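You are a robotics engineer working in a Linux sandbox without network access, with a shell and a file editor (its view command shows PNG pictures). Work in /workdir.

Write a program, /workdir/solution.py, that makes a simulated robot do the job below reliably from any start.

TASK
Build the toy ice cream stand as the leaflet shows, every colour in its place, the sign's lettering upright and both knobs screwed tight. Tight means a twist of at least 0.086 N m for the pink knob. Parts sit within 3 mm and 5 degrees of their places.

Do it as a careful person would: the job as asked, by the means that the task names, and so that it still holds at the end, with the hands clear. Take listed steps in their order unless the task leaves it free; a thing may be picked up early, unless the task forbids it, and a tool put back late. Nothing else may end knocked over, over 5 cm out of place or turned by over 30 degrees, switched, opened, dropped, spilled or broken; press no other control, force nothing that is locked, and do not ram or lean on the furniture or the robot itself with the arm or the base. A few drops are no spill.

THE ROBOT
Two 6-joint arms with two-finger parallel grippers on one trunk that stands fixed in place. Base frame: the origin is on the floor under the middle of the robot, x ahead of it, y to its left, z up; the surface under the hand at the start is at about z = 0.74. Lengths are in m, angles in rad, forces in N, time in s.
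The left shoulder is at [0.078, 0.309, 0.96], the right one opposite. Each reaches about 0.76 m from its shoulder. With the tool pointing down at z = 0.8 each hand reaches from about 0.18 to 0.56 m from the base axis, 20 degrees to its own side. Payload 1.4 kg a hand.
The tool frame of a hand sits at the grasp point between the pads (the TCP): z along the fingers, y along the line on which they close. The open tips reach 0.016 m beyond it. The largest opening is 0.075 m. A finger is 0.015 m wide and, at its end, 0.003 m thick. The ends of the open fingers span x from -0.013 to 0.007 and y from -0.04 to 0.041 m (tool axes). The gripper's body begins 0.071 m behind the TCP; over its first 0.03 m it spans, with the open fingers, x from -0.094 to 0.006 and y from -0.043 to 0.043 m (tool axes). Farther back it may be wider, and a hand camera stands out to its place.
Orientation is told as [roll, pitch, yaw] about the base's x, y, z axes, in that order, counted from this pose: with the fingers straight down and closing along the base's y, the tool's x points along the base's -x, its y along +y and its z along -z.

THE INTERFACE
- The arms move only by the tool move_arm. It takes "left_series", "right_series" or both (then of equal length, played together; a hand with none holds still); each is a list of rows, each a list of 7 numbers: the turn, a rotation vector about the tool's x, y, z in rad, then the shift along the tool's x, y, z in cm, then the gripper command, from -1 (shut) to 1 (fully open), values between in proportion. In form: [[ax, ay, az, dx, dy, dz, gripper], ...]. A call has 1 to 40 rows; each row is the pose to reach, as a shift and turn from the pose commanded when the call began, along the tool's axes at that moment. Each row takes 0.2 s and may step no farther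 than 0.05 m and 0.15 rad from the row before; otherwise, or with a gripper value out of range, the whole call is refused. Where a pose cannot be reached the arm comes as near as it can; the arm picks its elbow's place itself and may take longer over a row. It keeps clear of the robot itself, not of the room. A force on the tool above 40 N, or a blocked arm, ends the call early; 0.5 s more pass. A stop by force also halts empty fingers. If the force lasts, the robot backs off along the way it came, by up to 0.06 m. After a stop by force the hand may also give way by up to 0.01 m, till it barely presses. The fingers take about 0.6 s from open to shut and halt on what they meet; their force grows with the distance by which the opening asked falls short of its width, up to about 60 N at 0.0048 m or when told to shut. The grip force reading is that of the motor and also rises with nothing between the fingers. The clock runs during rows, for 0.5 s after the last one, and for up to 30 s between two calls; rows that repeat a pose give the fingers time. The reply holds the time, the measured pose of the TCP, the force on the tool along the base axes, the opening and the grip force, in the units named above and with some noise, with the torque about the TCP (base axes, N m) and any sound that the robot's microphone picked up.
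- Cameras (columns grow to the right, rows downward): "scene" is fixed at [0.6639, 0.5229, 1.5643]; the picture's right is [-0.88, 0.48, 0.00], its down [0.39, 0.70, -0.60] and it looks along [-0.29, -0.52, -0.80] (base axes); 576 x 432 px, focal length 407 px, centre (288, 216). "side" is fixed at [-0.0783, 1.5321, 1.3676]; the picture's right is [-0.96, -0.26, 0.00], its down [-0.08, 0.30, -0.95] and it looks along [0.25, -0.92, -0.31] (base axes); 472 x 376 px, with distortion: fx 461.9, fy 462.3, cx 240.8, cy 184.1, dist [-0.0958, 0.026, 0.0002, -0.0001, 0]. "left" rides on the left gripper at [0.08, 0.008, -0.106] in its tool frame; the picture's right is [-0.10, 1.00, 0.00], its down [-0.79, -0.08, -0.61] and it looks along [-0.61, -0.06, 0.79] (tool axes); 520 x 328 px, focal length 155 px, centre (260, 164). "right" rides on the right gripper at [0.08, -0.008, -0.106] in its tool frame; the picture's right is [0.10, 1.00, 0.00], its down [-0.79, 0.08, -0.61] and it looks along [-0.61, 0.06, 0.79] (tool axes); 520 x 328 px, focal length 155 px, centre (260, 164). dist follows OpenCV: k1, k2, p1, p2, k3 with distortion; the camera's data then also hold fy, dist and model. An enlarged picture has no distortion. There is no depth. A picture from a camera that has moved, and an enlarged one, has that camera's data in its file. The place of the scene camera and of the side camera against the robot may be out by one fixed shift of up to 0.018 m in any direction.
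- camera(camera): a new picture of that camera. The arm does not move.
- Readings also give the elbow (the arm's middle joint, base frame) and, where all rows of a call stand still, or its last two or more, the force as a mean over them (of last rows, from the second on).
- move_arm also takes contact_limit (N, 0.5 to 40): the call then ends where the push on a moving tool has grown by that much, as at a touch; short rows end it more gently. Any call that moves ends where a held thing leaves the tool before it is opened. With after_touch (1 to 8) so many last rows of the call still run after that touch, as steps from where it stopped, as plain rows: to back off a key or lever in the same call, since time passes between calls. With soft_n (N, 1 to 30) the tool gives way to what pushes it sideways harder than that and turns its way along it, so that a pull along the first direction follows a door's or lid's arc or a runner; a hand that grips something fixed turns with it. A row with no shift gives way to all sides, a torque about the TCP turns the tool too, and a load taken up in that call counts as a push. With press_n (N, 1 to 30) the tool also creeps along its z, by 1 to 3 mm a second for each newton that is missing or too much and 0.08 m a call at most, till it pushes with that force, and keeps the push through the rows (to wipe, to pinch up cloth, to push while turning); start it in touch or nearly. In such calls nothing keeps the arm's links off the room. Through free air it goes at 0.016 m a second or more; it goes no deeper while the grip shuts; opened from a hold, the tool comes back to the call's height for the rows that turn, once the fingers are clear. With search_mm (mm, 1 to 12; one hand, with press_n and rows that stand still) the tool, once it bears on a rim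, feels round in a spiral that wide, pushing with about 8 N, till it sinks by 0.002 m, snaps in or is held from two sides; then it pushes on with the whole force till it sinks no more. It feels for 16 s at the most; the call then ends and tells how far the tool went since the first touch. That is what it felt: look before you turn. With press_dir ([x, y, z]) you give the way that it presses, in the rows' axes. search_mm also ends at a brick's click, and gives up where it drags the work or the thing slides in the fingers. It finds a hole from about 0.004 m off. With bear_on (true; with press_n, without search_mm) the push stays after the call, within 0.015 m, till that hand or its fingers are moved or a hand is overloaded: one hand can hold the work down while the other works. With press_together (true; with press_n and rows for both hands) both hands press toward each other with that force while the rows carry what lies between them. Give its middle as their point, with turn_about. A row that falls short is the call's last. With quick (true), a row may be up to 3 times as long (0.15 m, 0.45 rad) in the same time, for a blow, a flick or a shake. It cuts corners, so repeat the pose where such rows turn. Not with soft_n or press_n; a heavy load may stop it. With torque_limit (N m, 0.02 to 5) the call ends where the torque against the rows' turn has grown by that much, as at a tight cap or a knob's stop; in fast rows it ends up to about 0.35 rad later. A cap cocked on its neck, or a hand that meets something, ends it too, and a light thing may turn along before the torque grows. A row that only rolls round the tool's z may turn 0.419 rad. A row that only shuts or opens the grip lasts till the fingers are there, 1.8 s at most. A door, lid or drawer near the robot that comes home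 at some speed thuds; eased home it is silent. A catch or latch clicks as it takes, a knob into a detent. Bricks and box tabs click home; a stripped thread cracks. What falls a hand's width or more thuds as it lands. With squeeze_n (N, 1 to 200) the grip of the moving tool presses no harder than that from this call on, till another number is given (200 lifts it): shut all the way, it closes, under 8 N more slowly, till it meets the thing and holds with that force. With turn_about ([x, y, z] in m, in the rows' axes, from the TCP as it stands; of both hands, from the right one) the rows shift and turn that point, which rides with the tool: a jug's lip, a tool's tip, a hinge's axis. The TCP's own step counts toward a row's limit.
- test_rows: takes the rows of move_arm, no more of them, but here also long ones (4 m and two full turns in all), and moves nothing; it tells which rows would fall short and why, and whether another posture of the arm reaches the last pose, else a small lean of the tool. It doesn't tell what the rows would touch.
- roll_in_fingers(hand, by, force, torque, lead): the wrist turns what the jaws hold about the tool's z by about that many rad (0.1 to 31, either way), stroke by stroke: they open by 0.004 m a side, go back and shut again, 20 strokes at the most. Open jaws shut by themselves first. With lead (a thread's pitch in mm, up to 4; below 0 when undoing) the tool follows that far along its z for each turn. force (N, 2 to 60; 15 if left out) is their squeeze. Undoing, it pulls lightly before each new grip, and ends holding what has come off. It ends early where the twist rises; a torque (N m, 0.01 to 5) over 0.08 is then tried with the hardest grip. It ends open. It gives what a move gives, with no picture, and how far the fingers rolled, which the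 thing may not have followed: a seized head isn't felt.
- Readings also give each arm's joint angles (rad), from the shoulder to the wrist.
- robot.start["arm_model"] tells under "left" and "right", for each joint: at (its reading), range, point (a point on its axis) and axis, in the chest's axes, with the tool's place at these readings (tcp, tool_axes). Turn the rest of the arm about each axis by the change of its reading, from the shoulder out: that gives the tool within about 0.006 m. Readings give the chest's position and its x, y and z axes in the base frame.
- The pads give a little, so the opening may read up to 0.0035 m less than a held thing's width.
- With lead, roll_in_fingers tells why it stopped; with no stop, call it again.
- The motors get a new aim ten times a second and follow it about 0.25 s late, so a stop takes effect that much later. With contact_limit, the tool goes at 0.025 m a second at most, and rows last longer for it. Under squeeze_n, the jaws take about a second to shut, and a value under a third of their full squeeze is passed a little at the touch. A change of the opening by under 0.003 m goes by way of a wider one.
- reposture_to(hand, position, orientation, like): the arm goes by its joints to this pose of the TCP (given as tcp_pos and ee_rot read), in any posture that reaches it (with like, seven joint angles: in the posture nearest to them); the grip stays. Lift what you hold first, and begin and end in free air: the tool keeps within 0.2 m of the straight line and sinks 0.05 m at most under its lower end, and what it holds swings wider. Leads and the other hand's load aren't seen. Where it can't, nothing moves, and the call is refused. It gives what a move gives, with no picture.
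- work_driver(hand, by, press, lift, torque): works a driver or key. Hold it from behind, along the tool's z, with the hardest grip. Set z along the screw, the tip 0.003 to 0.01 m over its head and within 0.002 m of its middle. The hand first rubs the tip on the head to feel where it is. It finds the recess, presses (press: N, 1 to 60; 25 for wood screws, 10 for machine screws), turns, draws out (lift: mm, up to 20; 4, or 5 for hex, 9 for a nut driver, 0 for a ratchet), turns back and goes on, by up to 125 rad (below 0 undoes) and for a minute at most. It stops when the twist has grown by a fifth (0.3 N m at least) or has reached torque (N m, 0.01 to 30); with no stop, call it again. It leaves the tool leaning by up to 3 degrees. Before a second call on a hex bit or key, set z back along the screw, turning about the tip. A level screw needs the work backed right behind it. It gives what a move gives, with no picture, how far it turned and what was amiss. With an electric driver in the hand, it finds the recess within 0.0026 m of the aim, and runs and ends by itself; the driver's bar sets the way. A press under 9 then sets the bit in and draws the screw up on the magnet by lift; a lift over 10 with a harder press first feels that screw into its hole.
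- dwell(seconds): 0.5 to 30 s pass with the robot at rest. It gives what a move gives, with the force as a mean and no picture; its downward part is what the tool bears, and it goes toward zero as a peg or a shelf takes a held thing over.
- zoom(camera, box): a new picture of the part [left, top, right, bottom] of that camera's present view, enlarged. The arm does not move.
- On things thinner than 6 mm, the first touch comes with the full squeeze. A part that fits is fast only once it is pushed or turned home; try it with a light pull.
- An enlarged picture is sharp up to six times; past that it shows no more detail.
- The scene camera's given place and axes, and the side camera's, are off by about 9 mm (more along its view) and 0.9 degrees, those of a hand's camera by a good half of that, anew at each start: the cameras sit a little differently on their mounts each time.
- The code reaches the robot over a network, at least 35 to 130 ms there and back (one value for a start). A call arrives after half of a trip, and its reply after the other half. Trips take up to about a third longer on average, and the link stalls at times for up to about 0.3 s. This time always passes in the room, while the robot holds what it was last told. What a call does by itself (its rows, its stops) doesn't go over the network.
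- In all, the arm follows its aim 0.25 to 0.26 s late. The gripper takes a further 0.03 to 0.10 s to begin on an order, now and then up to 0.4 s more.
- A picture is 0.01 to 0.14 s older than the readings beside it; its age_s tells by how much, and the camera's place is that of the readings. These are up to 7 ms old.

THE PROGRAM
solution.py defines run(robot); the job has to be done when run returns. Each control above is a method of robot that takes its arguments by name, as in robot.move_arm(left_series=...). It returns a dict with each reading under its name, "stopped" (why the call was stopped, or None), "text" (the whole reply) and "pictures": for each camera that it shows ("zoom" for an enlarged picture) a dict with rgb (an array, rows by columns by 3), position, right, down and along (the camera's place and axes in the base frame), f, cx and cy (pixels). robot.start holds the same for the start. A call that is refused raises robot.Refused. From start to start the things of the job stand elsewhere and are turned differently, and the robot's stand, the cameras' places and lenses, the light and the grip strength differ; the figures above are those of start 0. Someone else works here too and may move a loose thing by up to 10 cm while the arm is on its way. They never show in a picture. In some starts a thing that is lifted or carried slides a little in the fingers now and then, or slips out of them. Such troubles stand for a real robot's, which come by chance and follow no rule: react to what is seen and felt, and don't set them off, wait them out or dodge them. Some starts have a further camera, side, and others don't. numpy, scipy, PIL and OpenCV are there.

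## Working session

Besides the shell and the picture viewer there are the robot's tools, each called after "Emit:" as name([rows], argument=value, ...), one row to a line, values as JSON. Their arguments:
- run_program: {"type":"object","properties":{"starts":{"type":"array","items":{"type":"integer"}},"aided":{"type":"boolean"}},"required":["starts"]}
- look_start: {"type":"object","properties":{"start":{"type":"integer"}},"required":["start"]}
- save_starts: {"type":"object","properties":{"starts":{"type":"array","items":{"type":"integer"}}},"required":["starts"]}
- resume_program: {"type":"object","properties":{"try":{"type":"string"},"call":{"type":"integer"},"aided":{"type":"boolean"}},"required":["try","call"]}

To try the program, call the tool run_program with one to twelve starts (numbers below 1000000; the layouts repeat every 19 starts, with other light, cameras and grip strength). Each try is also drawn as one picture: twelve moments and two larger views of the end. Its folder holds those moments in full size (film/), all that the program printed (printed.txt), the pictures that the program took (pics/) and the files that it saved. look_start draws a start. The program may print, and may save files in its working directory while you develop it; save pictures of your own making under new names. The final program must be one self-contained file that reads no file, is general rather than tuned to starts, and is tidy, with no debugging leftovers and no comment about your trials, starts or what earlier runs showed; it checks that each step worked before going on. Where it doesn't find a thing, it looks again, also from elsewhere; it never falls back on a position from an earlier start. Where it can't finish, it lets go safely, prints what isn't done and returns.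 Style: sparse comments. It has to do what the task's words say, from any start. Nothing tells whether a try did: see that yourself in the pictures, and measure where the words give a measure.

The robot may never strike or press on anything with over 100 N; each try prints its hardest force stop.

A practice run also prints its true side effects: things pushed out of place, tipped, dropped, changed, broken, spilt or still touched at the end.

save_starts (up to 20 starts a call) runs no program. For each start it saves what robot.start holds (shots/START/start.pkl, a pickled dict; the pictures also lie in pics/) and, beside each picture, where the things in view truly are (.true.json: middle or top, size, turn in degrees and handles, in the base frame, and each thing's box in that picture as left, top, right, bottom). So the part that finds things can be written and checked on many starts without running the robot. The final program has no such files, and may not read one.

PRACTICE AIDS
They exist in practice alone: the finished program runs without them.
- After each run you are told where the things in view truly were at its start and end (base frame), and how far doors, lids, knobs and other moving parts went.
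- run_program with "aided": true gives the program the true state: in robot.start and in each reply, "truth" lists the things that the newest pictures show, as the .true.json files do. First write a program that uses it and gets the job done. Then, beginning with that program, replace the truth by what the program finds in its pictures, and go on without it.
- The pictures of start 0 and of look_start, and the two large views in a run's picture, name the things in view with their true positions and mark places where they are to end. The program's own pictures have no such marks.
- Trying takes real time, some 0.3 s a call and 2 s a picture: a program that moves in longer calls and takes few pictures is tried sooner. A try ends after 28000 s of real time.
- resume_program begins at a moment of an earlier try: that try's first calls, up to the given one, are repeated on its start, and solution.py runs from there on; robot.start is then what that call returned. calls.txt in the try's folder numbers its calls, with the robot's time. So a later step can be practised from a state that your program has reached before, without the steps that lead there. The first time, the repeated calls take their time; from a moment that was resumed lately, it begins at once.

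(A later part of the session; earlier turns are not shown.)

```bash
cd /workdir && cat src/f_plan.py src/g_scene.py
```

```text
# ---------------------------------------------------------------- planning

PAD = np.array([-0.005, 0.0, 0.008])
TRUNK = (block("dark", 205, 440, 783, 863, -34), Pose(np.zeros(3)), None)
SHOULDER = lathe("dark", (55, -100), (55, 120))


def probes(piece, gap, need):
    """Points over a piece, and the room that they need."""
    return thinned(np.vstack([piece.vertices, piece.surface(1500)[0]]), gap, 300), need


FINGER_PROBES = {side: list(map(probes, FINGERS[side], (0.005, 0.007, 0.009), (0, 0.002, 0.004))) for side in (-1, 1)}
HAND_PROBES = list(map(probes, HAND + LENS, (0.012, 0.015, 0.015, 0.007, 0.01), (0.006, 0.01, 0.01, 0.004, 0.006)))


def least_room(points, need, solids, rooms):
    """Lowers each solid's room to its distance from each row of points."""
    centre = points.mean(1)
    radius = norm(points - centre[:, None], axis=2).max()
    low, high = centre.min(0) - radius - 0.1, centre.max(0) + radius + 0.1
    for (piece, pose, _), least in zip(solids, rooms):
        middle = pose(piece.centre)
        if (middle + piece.radius > low).all() and (middle - piece.radius < high).all():
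            back = pose.inv()
            near = (piece.distance(back(centre)) - radius - need < least) & (least > -0.01)
            if near.any():
                least[near] = np.minimum(least[near], piece.distance(back(points[near])).min(1) - need)


class Space:
    """Where one arm can go among the solids, with its fingers this wide and maybe a load."""

    def __init__(self, arm, solids, width, load=None, floor=TABLE):
        self.arm, self.solids, self.floor = arm, solids, floor
        self.probes = [(points + [0, side * width / 2, 0], need) for side in (-1, 1) for points, need in FINGER_PROBES[side]]
        self.probes += HAND_PROBES + ([(load.local(load.shape.skin), 0.002)] if load else [])

    def readings(self, poses):
        """Roughly what the arm would read at these poses."""
        reads = poses * self.arm.fingers.inv()
        middle = reads.p.mean(0)
        error = self.arm.bend.error(self.arm.chain.easy(middle), 0.0)
        return Pose(reads.p - error[:3], mat(-error[3:]) @ reads.R)

    def reach(self, poses):
        """The margin to the joints' limits."""
        reads = self.readings(poses)
        return self.arm.chain.solve(reads.p, reads.R)[1]

    def room(self, poses, most=0.03, each=False):
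        """The least distance to anything, or to each thing, up to the most that matters."""
        reads, least, count = self.readings(poses), np.full(len(poses.p), most), len(self.solids) + 3
        rooms = np.tile(least, (count, 1)) if each else [least] * count
        for points, need in self.probes:
            placed = poses(points)
            np.minimum(rooms[0], placed[..., 2].min(1) - need - self.floor, out=rooms[0])
            least_room(reads(points), need, [TRUNK, (SHOULDER, Pose(self.arm.chain.base), None)], rooms[1:3])
            least_room(placed, need, self.solids, rooms[3:])
        elbow, end, wrist = self.arm.chain.solve(poses.p, poses.R)[2]
        least_room(np.stack([wrist] + [end + (elbow - end) * k / 6 for k in range(6)], 1), 0.052, self.solids, rooms[3:])
        return rooms if each else least

    def merit(self, poses, shifts, need=0.002):
        """How good each pose is, with its shifted copies; minus infinity where one is out of reach or blocked."""
        reach = np.min([self.reach(poses.shifted(d)) for d in shifts], 0)
        room = np.where(reach > 0.03, 1.0, -1.0)
        for d in shifts:
            open_ = room > need
            if open_.any():
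                room[open_] = np.minimum(room[open_], self.room(poses.shifted(d)[open_], 0.012))
        return np.where(room > need, np.minimum(reach, 0.35) / 0.35 + room / 0.008, -np.inf)

    def route(self, start, goal, margin=0.018):
        """A free way between two poses, by the lazy search of a roadmap."""
        rng, chain, n = np.random.default_rng(), self.arm.chain, 500
        ends = stack([start, goal])
        tight, least_reach = self.room(ends, each=True)[:, None] - 0.002, min(0.02, self.reach(ends).min() - 0.01)

        def clear(poses):
            """What is close to one of the ends may stay so near that end."""
            away = norm(poses.p[:, None] - ends.p, axis=2)
            return (self.room(poses, each=True) > np.minimum(margin, (tight + 0.25 * away).min(2))).all(0)

        def free(a, b):
            way = stack(between([a, b], 0.012, 0.06))
            return (self.reach(way) > least_reach).all() and clear(way).all()

        if free(start, goal):
            return [goal]
        pick = rng.integers(2, size=n)
        p = start.p + rng.uniform(-0.1, 1.1, (n, 1)) * (goal.p - start.p) + rng.normal(size=(n, 3)) * [0.07, 0.07, 0.02]
        p[:, 2] += rng.uniform(0, 0.2, n)
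        own = tool_axes(heading(p - chain.base) + rng.normal(size=n) * 0.4, rng.uniform(0.1, 1.0, n))
        R = np.where(rng.random((n, 1, 1)) < 0.5, own, ends.R[pick])
        close = [end.shifted(d * k) for end in (start, goal) for k in (0.03, 0.06, 0.1, 0.15)
                 for d in (UP, -end.R[:, 2], unit(UP + unit(chain.base - end.p)))]
        nodes = Pose(np.vstack([stack(close).p, p]), np.vstack([stack(close).R, R]))
        nodes = nodes[self.reach(nodes) > least_reach + 0.01]
        nodes = nodes[clear(nodes)]
        nodes = Pose(np.vstack([ends.p, nodes.p]), np.vstack([ends.R, nodes.R]))
        angle = np.arccos(np.clip((np.einsum("aij,bij->ab", nodes.R, nodes.R) - 1) / 2, -1, 1))
        length = np.hypot(norm(nodes.p[:, None] - nodes.p, axis=2), 0.15 * angle)
        cost, checked = length + length ** 2 * 0.5 + 0.02, set()
        for _ in range(600):
            before = dijkstra(cost, indices=0, return_predecessors=True)[1]
            if before[1] < 0:
                break
            path = [1]
            while path[0]:
                path.insert(0, before[path[0]])
            for a, b in zip(path, path[1:]):
                if (a, b) not in checked:
                    if not free(nodes[a], nodes[b]):
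                        cost[a, b] = cost[b, a] = 0
                        break
                    checked.add((a, b))
            else:
                return [nodes[k] for k in path[1:]]
        raise Trouble(f"no free way for the {self.arm.side} arm")


class Grasps:
    """The ways to hold a kind of thing: poses of the tool in its frame, by yaw and sort."""

    def __init__(self, kind):
        self.kind, self.shape, self.slack = kind, SHAPES[kind], 0.014 if kind == "sign" else 0.02
        sorts = [(tilt, *grip) for grip in self.shape.grips for tilt in np.radians(np.arange(-15, 76, 5))]
        tilt, x, height, self.width, cost = np.array(sorts).T
        self.cost = 1000 * cost + 1.5 * abs(tilt - 0.35) + 3 * np.maximum(tilt - 0.7, 0)
        count = 2 if kind == "sign" else self.shape.turns or 48
        self.yaws = np.arange(count) * 2 * np.pi / count
        R = rz(self.yaws)[:, None] @ tool_axes(0.0, tilt)
        self.poses = Pose(np.c_[x, 0 * x, height] - R @ PAD, R)

    def way_out(self, tools):
        """The direction in which the fingers come and go."""
        y = tools.R[..., 1]
        return -tools.R[..., 2] if self.kind == "post" else unit(UP - y * y[..., 2:])

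    def rate(self, arm, solids, pose, slack, depth=0.0):
        """The merit of each grasp on the thing at a pose, where it has to rise by depth to come free."""
        merit, tools = np.full((len(self.yaws), len(self.width)), -np.inf), pose * self.poses
        for width in set(self.width):
            chosen = np.broadcast_to(self.width == width, merit.shape)
            out = self.way_out(tools[chosen])
            shifts = [0 * UP, 0.025 * out, 0.05 * out] + [(depth + 0.012) * UP] * (depth > 0.02 or self.kind == "post")
            merit[chosen] = Space(arm, solids, min(width + slack, 0.075)).merit(tools[chosen], shifts)
        return merit


# ---------------------------------------------------------------- the scene

PARTS = {"sign": 1, "post": 2, "blue": 1, "purple": 1, "green": 1, "pink": 1, "yellow": 1, "brown": 1,
         "cherry": 1, "toffee": 1, "knob": 2, "cone": 3, "swirl": 1}
ORIGIN = Pose(np.zeros(3))


class Scene:
    """The arms, the cameras, and what is known of the things on the table."""

    def __init__(self, robot):
        self.arms = [Arm(robot, side) for side in SIDES]
        self.fixed = [Camera(robot, name) for name in ("scene", "side") if name in robot.start["pictures"]]
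        self.things, self.counter = [], None
        self.calibrated = []

    def solids(self, *without):
        return [solid for thing in self.things if thing not in without for solid in thing.solids()]

    def obstacles(self, arm, *without):
        return self.solids(arm.held, *without) + [s for other in self.arms if other is not arm for s in other.solids()]

    def view(self, camera, points, most=6.0):
        picture = camera.take(points, most)
        robot_debug.keep(camera.name, picture, self)  #dbg
        for arm in self.arms:
            if arm.camera is camera:
                arm.set_reading(camera_pose(picture) * arm.mount.inv())
        return View(picture, camera.frame, lambda: [s for arm in self.arms for s in arm.solids(arm.camera is camera)])

    def sees(self, camera, points, *without):
        """The share of these points that a camera has a clear view of."""
        view = View(camera.first, camera.frame)
        blockers = self.solids(*without) + [s for arm in self.arms for s in arm.solids(arm.camera is camera)]
        return (view.inside(view.pixels(points)) & ~view.hidden(points, blockers)).mean()

    def travel(self, arm, goal, margin=0.018):
        space = Space(arm, self.obstacles(arm), max(arm.width, 0 if arm.held else arm.opening), arm.held, TABLE + 0.06)
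        way = space.route(arm.pose, goal, margin)
        arm.residue = np.zeros(6)
        say("travel", arm.side, [w.p for w in way])  #dbg
        arm.arrive(*way)

    def choose_parking(self, arm):
        side = -arm.chain.sign
        spots = [Pose([x, y * side, 1.0], tool_axes(yaw * side, 0.1))
                 for x, y, yaw in ((0.24, 0.42, 0.3), (0.19, 0.5, 0.8), (0.11, 0.54, 1.3))]
        grid = np.array([[x, y, TABLE + z] for x in np.arange(0.2, 0.7, 0.04) for y in np.arange(-0.48, 0.45, 0.04)
                         for z in (0, 0.15)])
        view = View(self.fixed[0].first, self.fixed[0].frame)
        arm.parking = min(spots, key=lambda spot: view.hidden(grid, arm.solids(pose=spot)).mean())

    def park(self, arm):
        if norm(arm.pose.p - arm.parking.p) > 0.03:
            self.travel(arm, arm.parking)

    def register(self, camera, frame):
        """Fits an uncertain frame that carries the camera to the counter. Returns the picture's view if that worked."""
        corners = self.counter.pose(self.counter.shape.vertices)
        local, cov, rng, best = frame.local, frame.cov, np.random.default_rng(0), (0, None)
        doubt = np.sqrt(np.diag(cov)[:3].max()) + np.sqrt(np.diag(cov)[3:].max()) * norm(corners[0] - frame.pose.p)
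        view = self.view(camera, (corners[:, None] + cube(0, 0.005 + 1.2 * doubt)).reshape(-1, 3))
        local, cov = frame.local, frame.cov
        for k in range(12):
            x = rng.multivariate_normal(np.zeros(6), cov) * (k > 0)
            count, share = fit([view], [self.counter], self.solids, 6, {frame: local * Pose(x[:3], mat(x[3:]))})[view, self.counter]
            best = max(best, (share * min(1, count / 120), frame.local), key=lambda b: b[0])
            frame.local, frame.cov = local, cov
            if best[0] > 0.72:
                break
        say("register", camera.name, k, "%.2f" % best[0], "doubt %.4f" % doubt)  #dbg
        if best[0] < 0.5:
            return None
        if doubt > 0.012:
            frame.local = best[1]
            view = self.view(camera, corners)
            frame.local, frame.cov = local, cov
        fit([view], [self.counter], self.solids, 3, {frame: best[1]}, min(1, 0.002 / doubt))
        return view

    def calibrate(self, arm):
        view = self.register(arm.camera, arm.hand)
        if view:
            say("  hand off", arm.side, arm.pose.minus(arm.true(arm.read)) * 1000)  #dbg
            arm.learn()
        return view

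    def find_fingers(self, arm):
        """Measures where the fingers are against the hand's camera."""
        frame = Frame(ORIGIN, spread(0.005, 0.005, 0.005, 0.008, 0.008, 0.008))
        views, tips, report = [], [], {}
        for width in (0.03, 0.07):
            arm.open_to(width)
            tips = [Thing(f"tip{side}", Pose([0, side * arm.width / 2, 0]), None, frame) for side in (-1, 1)]
            view = self.view(arm.camera, arm.pose(cube(0, 1) * [0.015, width / 2 + 0.012, 0.018]))
            view.frame, view.screens = Frame(arm.camera.frame.local), list
            report = fit([view], tips, rounds=7)
            say("fingers", arm.side, frame.local.minus(ORIGIN) * 1000, list(report.values()))  #dbg
        if min(share for _, share in report.values()) < 0.4:
            return False
        arm.fingers = arm.fingers * frame.local
        arm.camera.frame.local = arm.fingers.inv() * arm.mount
        arm.set_reading(arm.read)
        return True

    def viewpoints(self, arm, point, heights, most):
        """Free and varied poses of a hand from which its camera sees a point."""
        rng, n = np.random.default_rng(len(self.things)), 400
        yaw = heading(point - arm.chain.base) + rng.uniform(-0.7, 0.7, n)
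        p = point * [1, 1, 0] - rz(yaw)[..., 0] * rng.uniform(0, 0.14, (n, 1)) + np.outer(rng.uniform(*heights, n), UP)
        poses = Pose(p, tool_axes(yaw + rng.uniform(-0.2, 0.2, n), rng.uniform(0.1, 0.7, n)))
        space = Space(arm, self.obstacles(arm), 0.075, arm.held, TABLE + 0.06)
        poses = poses[space.reach(poses) > 0.15]
        poses = poses[space.room(poses) > 0.028] if len(poses.p) else poses
        if not len(poses.p):
            return []
        marks = np.c_[poses.p, 0.1 * poses.R.reshape(-1, 9)]
        return [poses[(marks == mark).all(1).argmax()] for mark in thinned(marks, 0.02, most)]

    def find_counter(self):
        area = np.array([[x, y, TABLE] for x in (0.2, 0.7) for y in (-0.35, 0.35)])
        for camera in self.fixed[:1] + [arm.camera for arm in self.arms] + self.fixed[1:]:
            rated = []
            for _, found in find([self.view(camera, area)], "counter", [])[:2]:
                view = self.view(camera, found.pose(found.shape.vertices * [1.15, 1.3, 1]))
                for turn in (0, np.pi):
                    thing = Thing("counter", found.pose * Pose([0, 0, 0], rz(turn)))
                    thing.loosen(0.01, 0.015, 0.025, 0.04)
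                    fit([view.frozen()], [thing], rounds=6)
                    rated.append((belief([view], thing, [])[1], thing))
                score, thing = max(rated, key=lambda r: r[0])
                say("counter", camera.name, [round(r[0], 2) for r in rated], thing.pose.p, thing.pose.yaw)  #dbg
                if score > 0.4:
                    place = view.at_height(view.pixels(thing.pose.p), TABLE)
                    self.counter = Thing("counter", Pose(place, rz(thing.pose.yaw)))
                    self.things.append(self.counter)
                    return
        raise Trouble("the counter was not found")

    def prepare(self):
        for arm in self.arms:
            self.choose_parking(arm)
            arm.move(Pose([*arm.pose.p[:2] * [0.9, 1], 1.0], arm.pose.R), arm.parking, rest=1)
        self.find_counter()
        for camera in self.fixed:
            if self.register(camera, camera.frame):
                self.calibrated.append(camera)
                camera.frame.cov = None
        self.survey()
        for arm in self.arms:
            for pose in self.viewpoints(arm, self.counter.centre, (0.85, 0.93), 3):
                self.travel(arm, pose, 0.025)
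                self.calibrate(arm)
                if not arm.fingers.p.any():
                    self.find_fingers(arm)
            self.park(arm)

    def overview(self):
        """Close pictures of the whole table from the fixed cameras."""
        tiles = [cube(0, 1) * [0.25, 0.19, 0.02] + [0.44, y, TABLE + 0.02] for y in (-0.32, 0, 0.3)]
        return [self.view(camera, tile).frozen() for camera in self.calibrated for tile in tiles]

    def look_from(self, arm, x, y, yaw, tilt):
        """A picture of the table from high above it."""
        side = -arm.chain.sign
        arm.residue = np.zeros(6)
        arm.move(Pose([x, y * side, 1.03], tool_axes(yaw * side, tilt)), rest=1)
        if not self.calibrate(arm):
            return []
        return [self.view(arm.camera, cube(0, 1) * [0.2, 0.27, 0.02] + [0.43, 0.2 * side, TABLE]).frozen()]

    def survey(self):
        views = self.overview()
        for arm in self.arms:
            for spot in ((0.27, 0.3, -0.3, 0.1), (0.33, 0.15, -0.15, 0.15), (0.42, 0.32, 0.0, 0.3)):
                views += self.look_from(arm, *spot)
            arm.move(arm.parking)
        self.recognise(views)

    def recognise(self, views):
        for kind, count in PARTS.items():
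            for score, thing in find(views, kind, self.solids()):
                if score > 0.25 and sum(t.kind == kind for t in self.things) < count and not overlaps(thing, self.solids()):
                    self.things.append(thing)

    def look(self, arm, points, things, fixed_too=True, wide=False):
        """Fits the hand and these things to fresh pictures. Returns the share of each thing's outline that was found."""
        views = [self.view(arm.camera, points)]
        if wide:
            views.append(self.view(arm.camera, self.counter.pose(self.counter.shape.vertices)))
        for camera in self.calibrated * fixed_too:
            if self.sees(camera, points.mean(0) + (points - points.mean(0)) / 2, *things) > 0.2:
                views.append(self.view(camera, points))
                views[-1].frame = Frame(ORIGIN, spread(0.0015, 0.0015, 0.002, 0.0005, 0.0005, 0.001), camera.frame)
        report = fit(views, things, self.solids)
        robot_debug.draw(views, things, self)  #dbg
        found = {}
        for thing in things:
            count, share = np.array([report[view, thing] for view in views]).T
            found[thing] = count @ share / (count.sum() + 5)
        say("  look", " ".join(f"{t.kind}:{found[t]:.2f}" + str([report[v, t][0] for v in views]) for t in things), "hand", arm.pose.minus(arm.true(arm.read)) * 1000)  #dbg
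        return found
```

```bash
cd /workdir && cat src/h_work.py
```

```text
# ---------------------------------------------------------------- the work

SQUEEZE = 50
LEANS = [0] + [side * angle for angle in (0.12, 0.2, 0.26, 0.3, 0.34, 0.4) for side in (-1, 1)]
PITCH, THREAD, TWIST = 0.0015, 0.009, 0.2


class Seat:
    """A place on or beside the counter: where a part goes, how deep it slides in, and the seats that bear it."""

    def __init__(self, kind, local, depth=0.0, bearers=()):
        self.kind, self.local, self.depth, self.bearers = kind, local, depth, bearers
        self.thing, self.done = None, False

    def pose(self, counter):
        """Right over what bears it, as that truly stands."""
        pose = counter.pose * self.local
        if not self.bearers:
            return pose
        tips = np.array([seat.thing.pose(seat.thing.shape.height * UP) for seat in self.bearers])
        turn = rz(heading(tips[1] - tips[0])) if len(tips) > 1 else pose.R
        return Pose([*tips.mean(0)[:2], pose.p[2]], turn)


def leaflet():
    """The seats in the order of the leaflet's steps. A knob's seat is where its thread begins."""
    def seat(kind, hole, z, depth, *bearers):
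        return Seat(kind, Pose(np.r_[hole, z] / 1000), depth / 1000, bearers)

    seats = [seat("cone", hole, 18, 18) for hole in ROUND_HOLES]
    for z, row in ((74, "pink yellow blue"), (108, "brown green purple"), (142, "swirl cherry toffee")):
        seats += [seat(kind, hole, z, 11, below) for kind, hole, below in zip(row.split(), ROUND_HOLES, seats[-3:])]
    posts = [seat("post", hole, 18, 18) for hole in SQUARE_HOLES]
    sign = seat("sign", np.mean(SQUARE_HOLES, 0), 178, 52, *posts)
    return seats + posts + [sign] + [seat("knob", hole, 227, 3, post) for hole, post in zip(SQUARE_HOLES, posts)]


def leaning(angle):
    """A turn of the sign about its long axis."""
    return ORIGIN.twisted(np.array([0, 0, 0, angle, 0, 0]), 0.026 * UP)


def longest_run(free):
    """The length and the last index of the longest run round a ring."""
    best, length = (0, 0), 0
    for k in range(2 * len(free)):
        length = (length + 1) * free[k % len(free)]
        best = max(best, (length, k))
    return best


class Pick:
    """A way to take a thing. The hand may come in leaning; the thing then turns to it as the fingers shut."""

    def __init__(self, arm, thing, grasps, merit, lean):
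        k = np.unravel_index(merit.argmax(), merit.shape)
        self.arm, self.thing, self.grasps, self.lean = arm, thing, grasps, lean
        self.merit, self.grasp, self.width = merit[k], grasps.poses[k], grasps.width[k[1]]

    @property
    def tool(self):
        return self.thing.pose * self.lean * self.grasp


class Builder(Scene):
    def __init__(self, robot):
        super().__init__(robot)
        self.seats, self.tried = leaflet(), []
        self.sign_seat = next(seat for seat in self.seats if seat.kind == "sign")

    def loose(self):
        fixed = [seat.thing for seat in self.seats]
        return [thing for thing in self.things if thing not in fixed and thing.kind in PARTS]

    def near(self, point, radius):
        return [thing for thing in self.things if thing.kind in [*PARTS, "counter"]
                and norm(thing.pose(thing.shape.skin) - point, axis=1).min() < radius]

    # ------------------------------------------------------------ choosing

    def rate_pick(self, arm, grasps, thing, pose, lean=ORIGIN):
        """The merit of each grasp on the thing at a pose; less for those like one that has failed."""
        solids = self.solids(thing) + Thing(thing.kind, pose).solids()
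        merit = grasps.rate(arm, solids, pose * lean, grasps.slack, 0.016 * (thing.kind == "post"))
        tools = pose * lean * grasps.poses
        for failed in self.tried:
            if failed.arm is arm:
                apart = norm(tools.R - failed.tool.R, axis=(2, 3)) / 0.5 + norm(tools.p - failed.tool.p, axis=2) / 0.05
                merit -= 1.5 * np.exp(-apart ** 2)
        return merit

    def rate_place(self, arm, grasps, thing, seat):
        return grasps.rate(arm, self.solids(thing), seat.pose(self.counter), 0.012, seat.depth).max(0) - grasps.cost

    def openings(self, grasps, things):
        """Each arm, thing and lean with which there is a grasp, and the merits of the grasps."""
        found = []
        for thing in things:
            for arm in self.arms:
                for angle in LEANS if thing.kind == "sign" else (0,):
                    merit = self.rate_pick(arm, grasps, thing, thing.pose, leaning(angle)) - 4 * abs(angle)
                    if np.isfinite(merit).any():
                        found.append((arm, thing, merit, leaning(angle)))
        return found

    def best_pick(self, grasps, openings, seat):
        picks = [Pick(arm, thing, grasps, merit + self.rate_place(arm, grasps, thing, seat), lean)
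                 for arm, thing, merit, lean in openings]
        return max((pick for pick in picks if pick.merit > -np.inf), key=lambda pick: pick.merit, default=None)

    def spots(self, thing, near):
        """Free places on the table for a thing, the nearest to a point first."""
        yaws = np.arange(6) * np.pi / 6 if thing.kind == "sign" else [0.0]
        poses = stack([Pose([x, y, TABLE], rz(yaw)) for x in np.arange(0.25, 0.56, 0.03)
                       for y in np.arange(-0.36, 0.37, 0.03) for yaw in yaws])
        skins, room = poses(thing.shape.skin), np.full(len(poses.p), 0.06)
        least_room(skins, 0.0, self.solids(thing), repeat(room))
        free = (room > 0.022) & (skins[..., 0].min(1) > 0.21)
        order = np.argsort((norm(poses.p - near, axis=1) - 3 * room)[free])
        chosen = []
        for pose in poses[free][order]:
            if not any(norm(pose.minus(other) * [1, 1, 1, 0, 0, 0.1]) < 0.05 for other in chosen):
                chosen.append(pose)
                yield Seat(thing.kind, self.counter.pose.inv() * pose)

    def relays(self, grasps, thing, seat):
        """Ways to set a thing on the table from where another grasp brings it to its seat."""
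        openings = self.openings(grasps, [thing])
        onward = [(arm, self.rate_place(arm, grasps, thing, seat)) for arm in self.arms]
        for spot in islice(self.spots(thing, (thing.pose.p + seat.pose(self.counter).p) / 2), 60 * bool(openings)):
            merit = max((self.rate_pick(arm, grasps, thing, spot.pose(self.counter)) + m).max() for arm, m in onward)
            pick = merit > -np.inf and self.best_pick(grasps, openings, spot)
            if pick:
                yield min(merit, pick.merit), pick, spot

    def clearings(self, grasps, thing):
        """Ways to set aside a loose thing that bars every grasp on this one."""
        everything = self.things
        barring = [other for other in self.near(thing.centre, 0.2) if other in self.loose() and other is not thing]
        for other in list(barring):
            self.things = [t for t in everything if t not in barring or t is other]
            if self.openings(grasps, [thing]):
                barring.remove(other)
        self.things = everything
        for other in barring:
            grips = Grasps(other.kind)
            openings = self.openings(grips, [other])
            for spot in islice(self.spots(other, self.counter.pose.p * [0.8, 0, 1] + other.pose.p * [0, 1, 0]), 40):
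                away = norm(spot.pose(self.counter).p - thing.pose.p) > 0.22
                pick = away and self.best_pick(grips, openings, spot)
                if pick:
                    yield pick.merit, pick, spot

    def choose(self, seat):
        """The best pick toward filling a seat, and where to set that thing."""
        grasps, things = Grasps(seat.kind), [thing for thing in self.loose() if thing.kind == seat.kind]
        pick = self.best_pick(grasps, self.openings(grasps, things), seat)
        if pick:
            return pick, seat
        ways = [way for thing in things for way in islice(self.relays(grasps, thing, seat), 5)] \
            or [way for thing in things for way in islice(self.clearings(grasps, thing), 5)]
        if not ways:
            raise Trouble(f"no way to bring the {seat.kind}")
        return max(ways, key=lambda way: way[0])[1:]

    # ------------------------------------------------------------ taking and putting

    def make_way(self, arm):
        for other in self.arms:
            if other is not arm:
                self.park(other)

    def take(self, pick):
        arm, thing, out = pick.arm, pick.thing, pick.grasps.way_out(pick.tool)
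        self.make_way(arm)
        arm.opening = min(pick.width + pick.grasps.slack, 0.075)
        self.travel(arm, pick.tool.shifted(0.05 * out))
        for gap in (0.022, 0.0):
            around = self.near(thing.centre, 0.08)
            for other in set(around) & set(self.loose()):
                other.loosen(0.003, 0.0003, 0.003, 0.02)
            if self.look(arm, cube(arm.pose.p - 0.03 * out, 0.04), around, fixed_too=gap > 0)[thing] < 0.4:
                self.things.remove(thing)
                raise Trouble(f"the {thing.kind} is not where it was")
            arm.learn(lasting=False)
            check(thing)  #dbg
            goal = pick.tool.shifted(gap * out)
            arm.advance(goal.shifted(0.016 * out), goal)
            if norm(arm.pose.p - goal.p) > 0.008:
                raise Trouble(f"the fingers did not get to the {thing.kind}")
        local = arm.pose.inv() * thing.pose * pick.lean
        say("  at grasp", arm.pose.minus(pick.tool) * 1000)  #dbg
        arm.open_to(0, squeeze_n=SQUEEZE)
        say("  width", arm.width, pick.width)  #dbg
        if abs(arm.width - pick.width + 0.001) > 0.006:
            raise Trouble(f"the fingers missed the {thing.kind}")
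        local.p[1] -= local(pick.grasp(PAD))[1]
        arm.held, thing.local, thing.parent = thing, local, arm.hand
        arm.nudge(0.035 * (UP if thing.kind == "post" else out))

    def hover_look(self, arm, seat, slid, wide=False):
        """Measures the held thing, which may have slid by so many millimetres, against its seat."""
        thing, pose = arm.held, seat.pose(self.counter)
        things = [thing] + [other for other in self.near(pose.p, 0.13) if other not in self.loose()]
        local = thing.local
        for slid in (slid, 5, 12):
            thing.local, thing.cov = local, spread(*[0.001 * slid] * 3, *[0.015 * slid] * 3)
            for other in set(things) - {thing, self.counter}:
                other.loosen(0.0004, 0.0003, 0.003, 0.005)
            points = np.vstack([thing.pose(thing.shape.skin), cube(pose.p + seat.depth * UP, 0.025 + 0.002 * slid)])
            found = self.look(arm, points, things, wide=wide)
            if found[thing] > 0.45:
                arm.learn(lasting=found.get(self.counter, 0) > 0.6)
                check(thing)  #dbg
                return
            arm.set_reading(arm.read)
        thing.local = local
        raise Trouble(f"the {thing.kind} does not show in the fingers")

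    def rate_turns(self, arm, seat):
        """The ways round in which the held thing fits a seat, and their merits."""
        yaws = Grasps(seat.kind).yaws
        turns = Pose(np.zeros((len(yaws), 3)), rz(yaws))
        tools = seat.pose(self.counter) * turns * arm.held.local.inv()
        space = Space(arm, self.obstacles(arm), arm.width + 0.012)
        return turns, space.merit(tools, [0 * UP, seat.depth * UP, (seat.depth + 0.02) * UP], 0.0)

    def place(self, arm, seat):
        """Sets the held thing into a seat, and still holds it."""
        thing, depth, turn = arm.held, seat.depth, None

        def over(height):
            return seat.pose(self.counter).raised(height) * turns[turn] * thing.local.inv()

        for attempt in range(9):
            turns, merit = self.rate_turns(arm, seat)
            if merit.max() == -np.inf:
                raise Trouble(f"no way to set the {thing.kind} as it is held")
            if turn is None or merit[turn] == -np.inf or norm(over(depth + 0.024).minus(arm.pose)[3:]) > 0.08:
                turn = merit.argmax()
                self.travel(arm, over(depth + 0.024))
                self.hover_look(arm, seat, 3, wide=True)
                continue
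            aside = 0.0013 * (attempt > 2) * rz(2.5 * attempt)[0]
            arm.advance(over(depth + 0.018).shifted(aside), over(depth + 0.008).shifted(aside))
            self.hover_look(arm, seat, 1)
            say("  aim", thing.pose.minus(seat.pose(self.counter) * turns[turn]) * 1000)  #dbg
            if norm(over(depth + 0.008).minus(arm.pose) * [1, 1, 0.5, 0.1, 0.1, 0.1]) > 0.007:
                continue
            arm.advance(over(depth + 0.005).shifted(aside), over(max(depth - 0.013, -0.005)).shifted(aside), step=0.004)
            height = thing.pose.p[2] - seat.pose(self.counter).p[2]
            say("  down", thing.pose.minus(seat.pose(self.counter) * turns[turn]) * 1000, arm.force)  #dbg
            check(thing)  #dbg
            if self.on_thread(arm, seat) if seat.kind == "knob" and depth else height < max(depth - 0.006, 0.003):
                if depth > 0.005:
                    arm.nudge(-(height + 0.004) * UP, step=0.005)
                say("  home", thing.pose.minus(seat.pose(self.counter) * turns[turn]) * 1000, arm.force)  #dbg
                return
            arm.nudge(0.037 * UP)
        raise Trouble(f"the {thing.kind} does not go in")

    def release(self, arm, seat):
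        """Lets go, draws back, and checks that the thing sits in its seat."""
        thing, pose, arm.held = arm.held, seat.pose(self.counter), None
        turn = thing.pose.yaw + wrap(pose.yaw - thing.pose.yaw, np.pi / 2)
        thing.put(Pose(pose.p if seat.depth else [*thing.pose.p[:2], TABLE], rz(turn)), None, self.counter)
        arm.open_to(arm.width + 0.013)
        arm.nudge(0.045 * Grasps(thing.kind).way_out(arm.pose), step=0.015)
        expected = thing.local
        around = [other for other in self.near(pose.p, 0.1) if other not in self.loose()]
        for doubt in (1, 4):
            thing.local = expected
            thing.loosen(0.001 * doubt, 0.002 * doubt, 0.01 * doubt, 0.02 * doubt)
            points = np.vstack([thing.pose(thing.shape.skin), cube(pose.p, 0.03)])
            found = self.look(arm, points, [thing] + around)[thing]
            arm.set_reading(arm.read)
            say("  confirm", thing.pose.minus(pose) * 1000)  #dbg
            check(thing)  #dbg
            if found > 0.4:
                break
        else:
            self.things.remove(thing)
            raise Trouble(f"the {thing.kind} did not stay where it was set")
        if seat.depth and (norm(thing.pose.p - pose.p) > 0.003 or thing.pose.lean > 0.07):
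            raise Trouble(f"the {thing.kind} does not sit right")
        seat.thing = thing

    def fill(self, seat):
        pick, target = self.choose(seat)
        say("choose", seat.kind, pick.arm.side, "%.1f" % pick.merit, "tilt %.0f" % np.degrees(np.pi - pick.grasp.lean), "grip", pick.grasp(PAD) * 1000, "lean %.2f" % pick.lean.lean, "RELAY" * (target is not seat), target.pose(self.counter).p)  #dbg
        self.tried.append(pick)
        self.take(pick)
        self.place(pick.arm, target)
        self.release(pick.arm, target)
        self.tried.pop()
        seat.done = target is seat and seat.kind != "knob"

    # ------------------------------------------------------------ the knobs

    def knob_gap(self, arm, knob):
        """How far a knob is from the sign's top. The posts have play, so the sign may have gone along."""
        sign = self.sign_seat.thing
        rest = sign.local
        sign.loosen(0.0015, 0.002, 0.015, 0.008)
        knob.loosen(0.002, 0.002, 0.02, 0.02)
        found = self.look(arm, cube(knob.pose.p, 0.035), [knob, sign])
        gap = sign.pose.inv()(knob.pose.p)[2] - sign.shape.height
        sign.local, sign.cov = rest, None
        arm.set_reading(arm.read)
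        say("  gap %.1f" % (1000 * gap))  #dbg
        if found[knob] < 0.3:
            raise Trouble("the knob does not show")
        return gap

    def on_thread(self, arm, seat):
        """Whether the held knob has taken its thread. If so, a light pull lifts the post along."""
        if self.knob_gap(arm, arm.held) < THREAD + 0.0015:
            return True
        arm.nudge(0.015 * UP, step=0.004)
        taken = self.knob_gap(arm, arm.held) < THREAD + 0.003
        arm.nudge(-0.015 * UP, step=0.004)
        return taken

    def choose_stroke(self, seat):
        """The arm, the grasp and the range of yaws that give the longest stroke round a knob."""
        grasps, axis, strokes = Grasps("knob"), Pose(seat.pose(self.counter).p), []
        tools, step = axis * grasps.poses, grasps.yaws[1]
        for arm in self.arms:
            space = Space(arm, self.solids(seat.thing), 0.047)
            everywhere = np.full(tools.p.shape[:2], True)
            merit = space.merit(tools[everywhere], [(-THREAD - 0.001) * UP, 0.006 * UP], 0.001).reshape(everywhere.shape)
            for sort, free in enumerate(np.isfinite(merit).T):
                length, last = longest_run(free)
                span, middle = min(length - 2, 20) * step, (last - (length - 1) / 2) * step
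                strokes.append((span - 0.4 * grasps.cost[sort] + 0.01 * length, span, arm, grasps.poses[0, sort], middle))
        _, span, arm, grasp, middle = max(strokes, key=lambda stroke: stroke[0])
        if span < 0.3:
            raise Trouble("no way to turn the knob")
        say("stroke", arm.side, "tilt %.0f" % np.degrees(np.pi - grasp.lean), grasp(PAD) * 1000, "span %.0f" % np.degrees(span))  #dbg
        return arm, grasp, middle + span / 2, middle - span / 2

    def tighten(self, seat):
        """Turns a knob clockwise, stroke by stroke, till it is down and the twist has stopped two strokes."""
        knob, (arm, grasp, first, last) = seat.thing, self.choose_stroke(seat)
        home, middle = seat.pose(self.counter).p - THREAD * UP, (first + last) / 2
        gap, stops = knob.pose.p[2] - home[2], 0

        def at(yaw, height):
            return Pose(home + height * UP, rz(yaw)) * grasp

        def yaw_now():
            return middle + wrap((arm.pose * grasp.inv()).yaw - middle)

        def arc(yaw, height, step=0.135):
            return [at(a, height) for a in np.linspace(yaw_now(), yaw, int(abs(yaw - yaw_now()) / step) + 2)[1:]]

        def measure():
            knob.put(Pose(home + gap * UP), None, self.counter)
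            return np.clip(self.knob_gap(arm, knob), 0, THREAD + 0.003)

        self.make_way(arm)
        arm.opening = 0.047
        self.travel(arm, at(middle, gap + 0.025))
        self.look(arm, cube(knob.centre, 0.04), [thing for thing in self.near(home, 0.05)], wide=True)
        arm.learn(lasting=False)
        arm.move(at(middle, gap + 0.001), step=0.01)
        for count in range(int(THREAD / PITCH * 2 * np.pi / (first - last) * 1.5) + 6):
            if count % 5 == 0 or stops:
                gap = measure()
            if stops and gap > 0.002:
                stops = 0
            arm.arrive(*arc(first, gap + 0.001), turn=0.145)
            arm.open_to(0, squeeze_n=SQUEEZE)
            if abs(arm.width - 0.029) > 0.004:
                raise Trouble("the fingers missed the knob")
            way = arc(last, gap - 0.003 * (gap > THREAD - 0.001), 0.135 if gap > 0.0012 else 0.07)
            stopped = arm.move(*way, turn=0.145, rest=1, torque_limit=TWIST)
            turned = first - yaw_now()
            say("  turned %.2f" % turned, stopped, "gap %.1f" % (1000 * gap), "w %.4f" % arm.width, (arm.pose * grasp.inv()).minus(Pose(home + gap * UP, rz(yaw_now()))) * 1000, arm.torque)  #dbg
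            gap, stops = max(gap - PITCH * turned / (2 * np.pi), 0), stops + 1 if stopped else 0
            arm.open_to(0.047)
            if stops > 1 and turned < 0.4:
                break
        else:
            raise Trouble("the knob does not get tight")
        arm.arrive(*arc(middle, 0.001), at(middle, 0.03), turn=0.145)
        if measure() > 0.002:
            raise Trouble("the knob is stuck above the sign")
        seat.done = True

    # ------------------------------------------------------------ the whole job

    def set_down(self, arm):
        """Stands the held thing on a free place of the table."""
        for spot in self.spots(arm.held, np.array([0.33, arm.chain.base[1] / 3, TABLE])):
            if self.rate_turns(arm, spot)[1].max() > 1:
                self.place(arm, spot)
                return self.release(arm, spot)
        raise Trouble(f"no place to set the {arm.held.kind} down")

    def clear_hands(self):
        for arm in sorted(self.arms, key=lambda arm: -norm(arm.pose.p - arm.parking.p)):
            if arm.held and arm.width < 0.005:
                self.things.remove(arm.held)
                arm.held = None
            if arm.held:
                self.set_down(arm)
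            elif arm.opening == 0 and arm.width > 0.005:
                arm.open_to(arm.width + 0.013)
            self.park(arm)

    def build(self):
        troubles, upset = 0, False
        while troubles < 14:
            try:
                if upset:
                    self.clear_hands()
                    self.review()
                    upset = False
                seat = next((seat for seat in self.seats if not seat.done), None)
                if seat is None:
                    return self.clear_hands()
                if seat.thing:
                    self.tighten(seat)
                else:
                    self.fill(seat)
                robot_debug.mark(self)  #dbg
            except Trouble as trouble:
                print("Trying again:", trouble)
                say("TROUBLE", trouble)  #dbg
                troubles, upset = troubles + 1, True
        self.clear_hands()
```

```bash
cd /workdir && cat src/x_dev.py; cat exp.py; cat sv.py e16.py rp.py ed.py lg.py; ls runs | tail -40
```

```text
import pickle, time, sys, traceback, os
D = np.radians
KIND={'toy ice cream counter':'counter','toy cone':'cone','toy cream swirl':'swirl','toy cherry':'cherry','toy toffee stick':'toffee','green post':'post','ice cream sign':'sign',**{c+' toy scoop':c for c in 'pink yellow blue brown green purple'.split()}}
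class Spy:
    """Logs every call."""
    def __init__(s, robot):
        global robot_debug
        robot_debug = s
        s.r = robot; s.start = robot.start; s.Refused = robot.Refused; s.log = []; s.truth = {}; s.n = 0; s.t = 0; s.views = []; s.scene = None; s.nd = 0
        s.take(robot.start); s.f = open('dbg.txt', 'w'); s.t0 = time.time()
    def take(s, r):
        if r.get('truth'): s.last = r['truth']; s.truth_n = s.n
    def __getattr__(s, name):
        if name.startswith('__') or name == 'last': raise AttributeError(name)
        def f(**k):
            r = getattr(s.r, name)(**k); s.n += 1
            s.t = r.get('time_s', s.t); s.take(r)
            s.log.append((name, k, {a: b for a, b in r.items() if a != 'pictures'}))
            extra = [l for l in r['text'].split('\n') if not l.startswith(('left_', 'right_', 'chest', 'time_s', 'taken')) and 'joints allow' not in l and 'of its own' not in l and 'as much as was asked' not in l]
            if extra: say('   >>', name, ' | '.join(extra)[:400])
            return r
        return f
    def keep(s, name, pic, scene):
        s.scene = scene; P = camera_pose(pic); cam = [c for c in scene.fixed + [a.camera for a in scene.arms] if c.name == name][0]
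        s.views.append(dict(cam=name, n=s.n, rgb=cv2.imencode('.jpg', pic['rgb'], [1, 97])[1], p=P.p, R=P.R, f=pic['f'], c=np.array([pic['cx'], pic['cy']]) - .5, truth=getattr(s, 'last', None),
            est=(cam.frame.pose.p, cam.frame.pose.R), arms={a.side: (a.pose.p, a.pose.R, a.width) for a in scene.arms}, things=[(t.kind, t.pose.p, t.pose.R) for t in scene.things]))
    def draw(s, views, things, scene):
        ims = []
        for v in views:
            im = np.uint8(v.rgb).copy()
            for t in things:
                for p in Outline(v, t, scene.solids(), gap=8).pixels: cv2.circle(im, tuple(np.int32(p * 16)), 13, (0, 255, 0), -1, 16, 4)
            ims.append(cv2.resize(im, (int(im.shape[1] * 328 / im.shape[0]), 328), interpolation=cv2.INTER_AREA))
        cv2.imwrite('L%04d.jpg' % s.n, np.hstack(ims)[:, :, ::-1])
    def mark(s, b):
        s.nd += 1; stash(b, 'm%02d' % s.nd); s.save()
    def save(s):
        pickle.dump((s.log, s.views), open('log.pkl', 'wb'))
def say(*a):
    s = robot_debug
    np.set_printoptions(precision=3 if a and a[0] in ('travel',) else 1 if any(isinstance(x, np.ndarray) and abs(x).max() > 1.2 for x in a) else 4, suppress=True, linewidth=300, legacy='1.25')
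    print(f'[{s.n} {s.t:.0f}]', *a, file=s.f, flush=True)
def true_things():
    out = []
    for t in getattr(robot_debug, 'last', []):
        if t['name'] in KIND:
            th = Thing(KIND[t['name']], Pose([*t['centre'][:2], t['centre'][2] - SHAPES[KIND[t['name']]].centre[2]], rz(D(t['yaw'])))); th.tilt = t['tilt']; out.append(th)
    return out
def gauge():
    C = [t for t in true_things() if t.kind == 'counter']
    if C: robot_debug.C = C[0]
    return robot_debug.scene.counter.pose * robot_debug.C.pose.inv()
def check(thing):
    if not true_things(): return
    G = gauge(); T = [t for t in true_things() if t.kind == thing.kind]
    if T:
        t = min(T, key=lambda t: norm(G(t.centre) - thing.centre))
        say('    truth-est', thing.kind, (G(t.centre) - thing.centre) * 1000, 'tilt', t.tilt, 'est %.1f' % np.degrees(thing.pose.lean), 'dyaw %.1f' % np.degrees(wrap((G * t.pose).yaw - thing.pose.yaw, np.pi / 2)) if thing.shape.turns else '', 'age', robot_debug.n - robot_debug.truth_n)
def aided_recognise(self, views):
    """Truth for all but the knobs."""
    first = len(self.things) == 1
    if first:
        seen = {(t['name'], *t['centre']): t for t in robot_debug.start['truth']}
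        for d in robot_debug.views: seen.update({(t['name'], *t['centre']): t for t in d['truth']})
        robot_debug.last = list(seen.values())
    else: robot_debug.camera(camera='scene')
    G = gauge(); T = true_things()
    for t in T:
        if t.kind == 'counter': continue
        if any(x.kind == t.kind and norm(G(t.centre) - x.centre) < 0.012 for x in self.things): continue
        if t.tilt > 8: say('FALLEN', t.kind, t.centre, t.tilt); raise SystemError('fallen')
        if sum(x.kind == t.kind for x in self.things) >= PARTS[t.kind]:
            old = [x for x in self.loose() if x.kind == t.kind and not any(u.kind == t.kind and norm(G(u.centre) - x.centre) < 0.012 for u in T)]
            if not old: continue
            self.things.remove(old[0])
        self.things.append(Thing(t.kind, G * t.pose))
        if not first: say('refound', t.kind, t.centre)
    if first:
        a, b = [t for t in self.things if t.kind == 'post']
        self.things.append(Thing('holder', Pose([*(a.pose.p + b.pose.p)[:2] / 2, TABLE], rz(heading(b.pose.p - a.pose.p)))))
    if sum(x.kind == 'knob' for x in self.things) < 2:
        f = find(views, 'knob', self.solids()); say('knobs', [(round(s, 2), t.pose.p) for s, t in f[:3]])
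        for s, t in f:
            if sum(x.kind == 'knob' for x in self.things) < 2 and not overlaps(t, self.solids()): self.things.append(t)
def stash(b, name):
    robot = robot_debug; cams = b.fixed + [a.camera for a in b.arms]
    class P(pickle.Pickler):
        def persistent_id(s, o):
            if o is robot: return 'robot'
            if isinstance(o, type) and o.__name__ in globals() and globals()[o.__name__] is o and o.__module__ == Pose.__module__: return 'cls ' + o.__name__
            if isinstance(o, Shape): return 'shape ' + [k for k, v in SHAPES.items() if v is o][0]
    P(open(name + '.pkl', 'wb'), 2).dump(b); say('STASH', name, 'call', robot.n)
def unstash(path):
    class U(pickle.Unpickler):
        def persistent_load(s, i): return robot_debug if i == 'robot' else globals()[i[4:]] if i[0] == 'c' else SHAPES[i[6:]]
    b = U(open(path, 'rb')).load(); robot_debug.scene = b; return b
def guarded(go):
    def run(robot):
        robot = Spy(robot)
        try: go(robot)
        except Exception: say(traceback.format_exc()); print(traceback.format_exc()[-300:])
        finally: robot.save(); say('real %.0f s' % (time.time() - robot.t0))
    return run
CELLS=np.array([[x,y,TABLE+0.025] for x in (0.26,0.45,0.64) for y in (-0.42,-0.22,-0.02,0.18,0.38)])
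@guarded
def run(robot):
    b=Builder(robot)
    for arm in b.arms:
        b.choose_parking(arm)
        arm.move(Pose([*arm.pose.p[:2] * [0.9, 1], 1.0], arm.pose.R), arm.parking, rest=1)
    b.find_counter()
    def tiles(camera,far):
        b.view(camera,cube(CELLS[7],1),1); robot.views[-1]['name']='full'
        for cell in CELLS:
            pts=cube(0,1)*[0.12,0.125,0.03]+cell
            if norm((cell-camera.frame.pose.p)[:2])<far and b.sees(camera,cell+(pts-cell)/2,b.counter)>0.3:
                b.view(camera,pts); robot.views[-1]['name']='tile'; robot.views[-1]['cell']=cell
    for camera in b.fixed:
        if b.register(camera,camera.frame):
            camera.frame.cov=None; tiles(camera,9)
    for arm in b.arms:
        side=-arm.chain.sign
        for x,y,yaw,tilt in ((0.27, 0.3, -0.3, 0.1), (0.33, 0.13, -0.2, 0.15), (0.45, 0.3, 0.0, 0.25)):
            arm.residue=np.zeros(6); arm.move(Pose([x, y * side, 1.03], tool_axes(yaw * side, tilt)), rest=1)
            if b.calibrate(arm): tiles(arm.camera,0.36)
        arm.move(arm.parking)
    say('pictures',len(robot.views))
"""survey data offline"""
from lg import *
import lg
def say(*a): pass
def survey(run):
    log,vs=getlog(run); st=pickle.load(open('shots/0/start.pkl','rb'))
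    class R: start=st
    arms={s:Arm(R,s) for s in SIDES}; seen={}
    for d in vs: seen.update({(t['name'],*np.round(t['centre'],2)):t for t in d['truth']})
    T=true_things(list(seen.values())); C=[t for t in T if t.kind=='counter'][0]; out=[]
    E=[Pose(p,R) for k,p,R in vs[-1]['things'] if k=='counter'][0]; G=E*C.pose.inv()
    for t in T: t.local=G*t.local
    for d in vs:
        if 'name' not in d: continue
        for s,a in arms.items(): a.hand.local=Pose(*d['arms'][s][:2]); a.width=d['arms'][s][2]
        v=d['v']; v.screens=[x for s,a in arms.items() for x in a.solids(s==d['cam'])].copy; v.frame=Frame(Pose(*d['est'])); v.cam=d['cam']; v.name=d['name']; v.cell=d.get('cell'); out.append(v)
    return out,T,C
def crop(v,p,size=0.11,n=110):
    u=v.pixels(p); k=n/(size*v.scale(p))
    M=np.float32([[k,0,n/2-k*u[0]],[0,k,n/2-k*u[1]]]); return cv2.warpAffine(v.rgb,M,(n,n),flags=cv2.INTER_AREA)
def best_views(vs,p):
    groups={}
    for v in vs:
        if v.name=='tile' and v.inside(v.pixels(p),10) and not v.hidden(p[None],v.screens())[0]:
            groups.setdefault(tuple(v.frame.pose.p.round(2)),[]).append(v)
    return [min(g,key=lambda v:norm(v.cell-p)) for g in groups.values()]
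def albums(vs):
    out=[]
    for v in vs:
        if v.name=='full': out.append([])
        out[-1].append(v)
    return out
RUNS=[r[5:] for r in sorted(glob.glob('runs/023_*'))]
from sv import *
from multiprocessing import Pool
ORDER=[('leaflet',1),('sign',1),('post',2)]+[(k,1) for k in 'blue purple green pink yellow brown cherry toffee'.split()]+[('knob',2),('cone',3),('swirl',1)]
def one(r):
    vs,T,C=survey(r); t0=time.time(); known=[C]; out=r[9:]+':'
    if 'noside' in sys.argv: vs=[v for v in vs if v.cam!='side']
    if 'fixed' in sys.argv: vs=[v for v in vs if v.cam in('side','scene')]
    A=albums(vs); S=lambda:[s for t in known for s in t.solids()]
    for kind,cnt in ORDER:
        t1=time.time(); o=[]
        err=lambda t:min([norm(t.pose.p-x.pose.p)*1000 for x in T if x.kind==kind] or [0])
        for i in range(cnt+('false' in sys.argv)):
            s,t=find(A,kind,S())
            o.append(('/' if i==cnt else ',' if i else '')+'%.0f'%(100*s)+('(%.0f)'%err(t) if t and i<cnt and err(t)>3 else ''))
            if t and i<cnt: known.append(t)
            if kind=='leaflet' and t and not i: o.append('<%.2f %.2f %.2f>'%(*t.pose.p[:2],t.pose.yaw))
        if kind=='post':
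            a,b=known[-2:]; known.append(Thing('holder', Pose([*(a.pose.p + b.pose.p)[:2] / 2, TABLE], rz(heading(b.pose.p - a.pose.p)))))
        out+=' %s:'%kind[:3]+''.join(o)+('[%.0fs]'%(time.time()-t1) if time.time()-t1>6 else '')
    vs[0].screens=list
    return out+' %.0fs'%(time.time()-t0), overlay(vs[0],known,r=.6)
if __name__=='__main__':
    cv2.setNumThreads(1); ims=[]
    for o,im in Pool(2).imap(one,[r for r in RUNS if r[9:] in sys.argv or 'all' in sys.argv]): print(o,flush=True); ims.append(im)
    sheet(ims,'v/a.png',cols=3)
"""offline helpers: load a stash"""
import pickle, sys, numpy as np, types
import solution as S
from solution import *
class Fake:
    n=0;t=0;f=sys.stdout
    def keep(*a): pass
S.robot_debug=Fake()
np.set_printoptions(precision=4,suppress=True,linewidth=200)
def load(path): return S.unstash(path)
def reading(r,side): return Pose(r[side+'_tcp_pos'],Rotation.from_euler('xyz',r[side+'_ee_rot']).as_matrix()@DOWNWARD)
def edit(f,*pairs):
    s=open(f).read()
    if isinstance(pairs[0],str): pairs=list(zip(pairs[::2],pairs[1::2]))
    for a,b in pairs:
        assert s.count(a)==1,(f,a,s.count(a))
        s=s.replace(a,b)
    open(f,'w').write(s)
def swap(f,a,b,new):
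    s=open(f).read(); i=s.index(a); j=s.index(b,i+1) if b else len(s); open(f,'w').write(s[:i]+new+s[j:])
import glob,pickle,sys,time,json
for f in sorted(glob.glob('/workdir/src/[a-w]_*.py')): exec(compile(open(f).read(),f,'exec'))
np.set_printoptions(precision=4,suppress=True,linewidth=200)
D=np.radians
def getlog(r):
    log,vs=pickle.load(open(glob.glob(f'runs/{r}*/log.pkl')[0],'rb'))
    for d in vs:
        d['v']=View(dict(rgb=cv2.imdecode(d['rgb'],1),f=d['f'],cx=d['c'][0]+.5,cy=d['c'][1]+.5),Frame(Pose(d['p'],d['R'])))
    return log,vs
def u8(i): return np.uint8(np.clip(i,0,255))
def sheet(ims,out='v/a.png',cols=4,sc=1,names=None):
    ims=[cv2.resize(u8(i),None,fx=sc,fy=sc,interpolation=cv2.INTER_AREA) for i in ims]
    h=max(i.shape[0] for i in ims);w=max(i.shape[1] for i in ims);cols=min(cols,len(ims))
    M=np.zeros((-(-len(ims)//cols)*h,cols*w,3),np.uint8)
    for k,i in enumerate(ims):
        i=i.copy()
        if names: cv2.putText(i,str(names[k]),(3,14),0,0.5,(255,255,0),1)
        M[k//cols*h:k//cols*h+i.shape[0],k%cols*w:k%cols*w+i.shape[1]]=i
    cv2.imwrite(out,M[:,:,::-1])
def dots(im,u,c=(0,255,0),r=.8):
    for p in u: cv2.circle(im,tuple(np.int32(np.clip(p,-3000,3000)*16)),int(r*16),c,-1,16,4)
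    return im
def overlay(v,things,solids=(),k=1,crop=None,r=.8):
    im=u8(cv2.resize(v.rgb,None,fx=k,fy=k,interpolation=cv2.INTER_CUBIC)); us=[]
    for t in things:
        o=Outline(v,t,solids); dots(im,(o.pixels+.5)*k-.5,r=r); us.append(o.pixels)
    if crop:
        u=np.vstack(us)
        if len(u):
            c=((u.min(0)+u.max(0))/2*k).astype(int); x,y=np.clip(c-crop//2,0,np.maximum(np.array(im.shape[1::-1])-crop,0)); im=im[y:y+crop,x:x+crop]
    return im
KIND={'toy ice cream counter':'counter','toy cone':'cone','toy cream swirl':'swirl','toy cherry':'cherry','toy toffee stick':'toffee','green post':'post','ice cream sign':'sign',**{c+' toy scoop':c for c in 'pink yellow blue brown green purple'.split()}}
def true_things(truth):
    return [Thing(KIND[t['name']],Pose([*t['centre'][:2],t['foot_top_z'][0]],rz(D(t['yaw'])))) for t in truth if t['name'] in KIND]
011_start0
011_start1
011_start2
011_start3
011_start4
011_start5
011_start6
011_start7
011_start8
011_start9
012_start0
013_start0
014_start7
015_start7
016_start6
016_start7
017_start7
018_start7
019_start7
020_start7
021_start0
021_start12
021_start6
021_start7
022_start0
022_start12
022_start13
022_start17
023_start20
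023_start21
023_start22
023_start23
023_start24
023_start27
023_start28
023_start29
023_start30
023_start32
023_start33
023_start34
```

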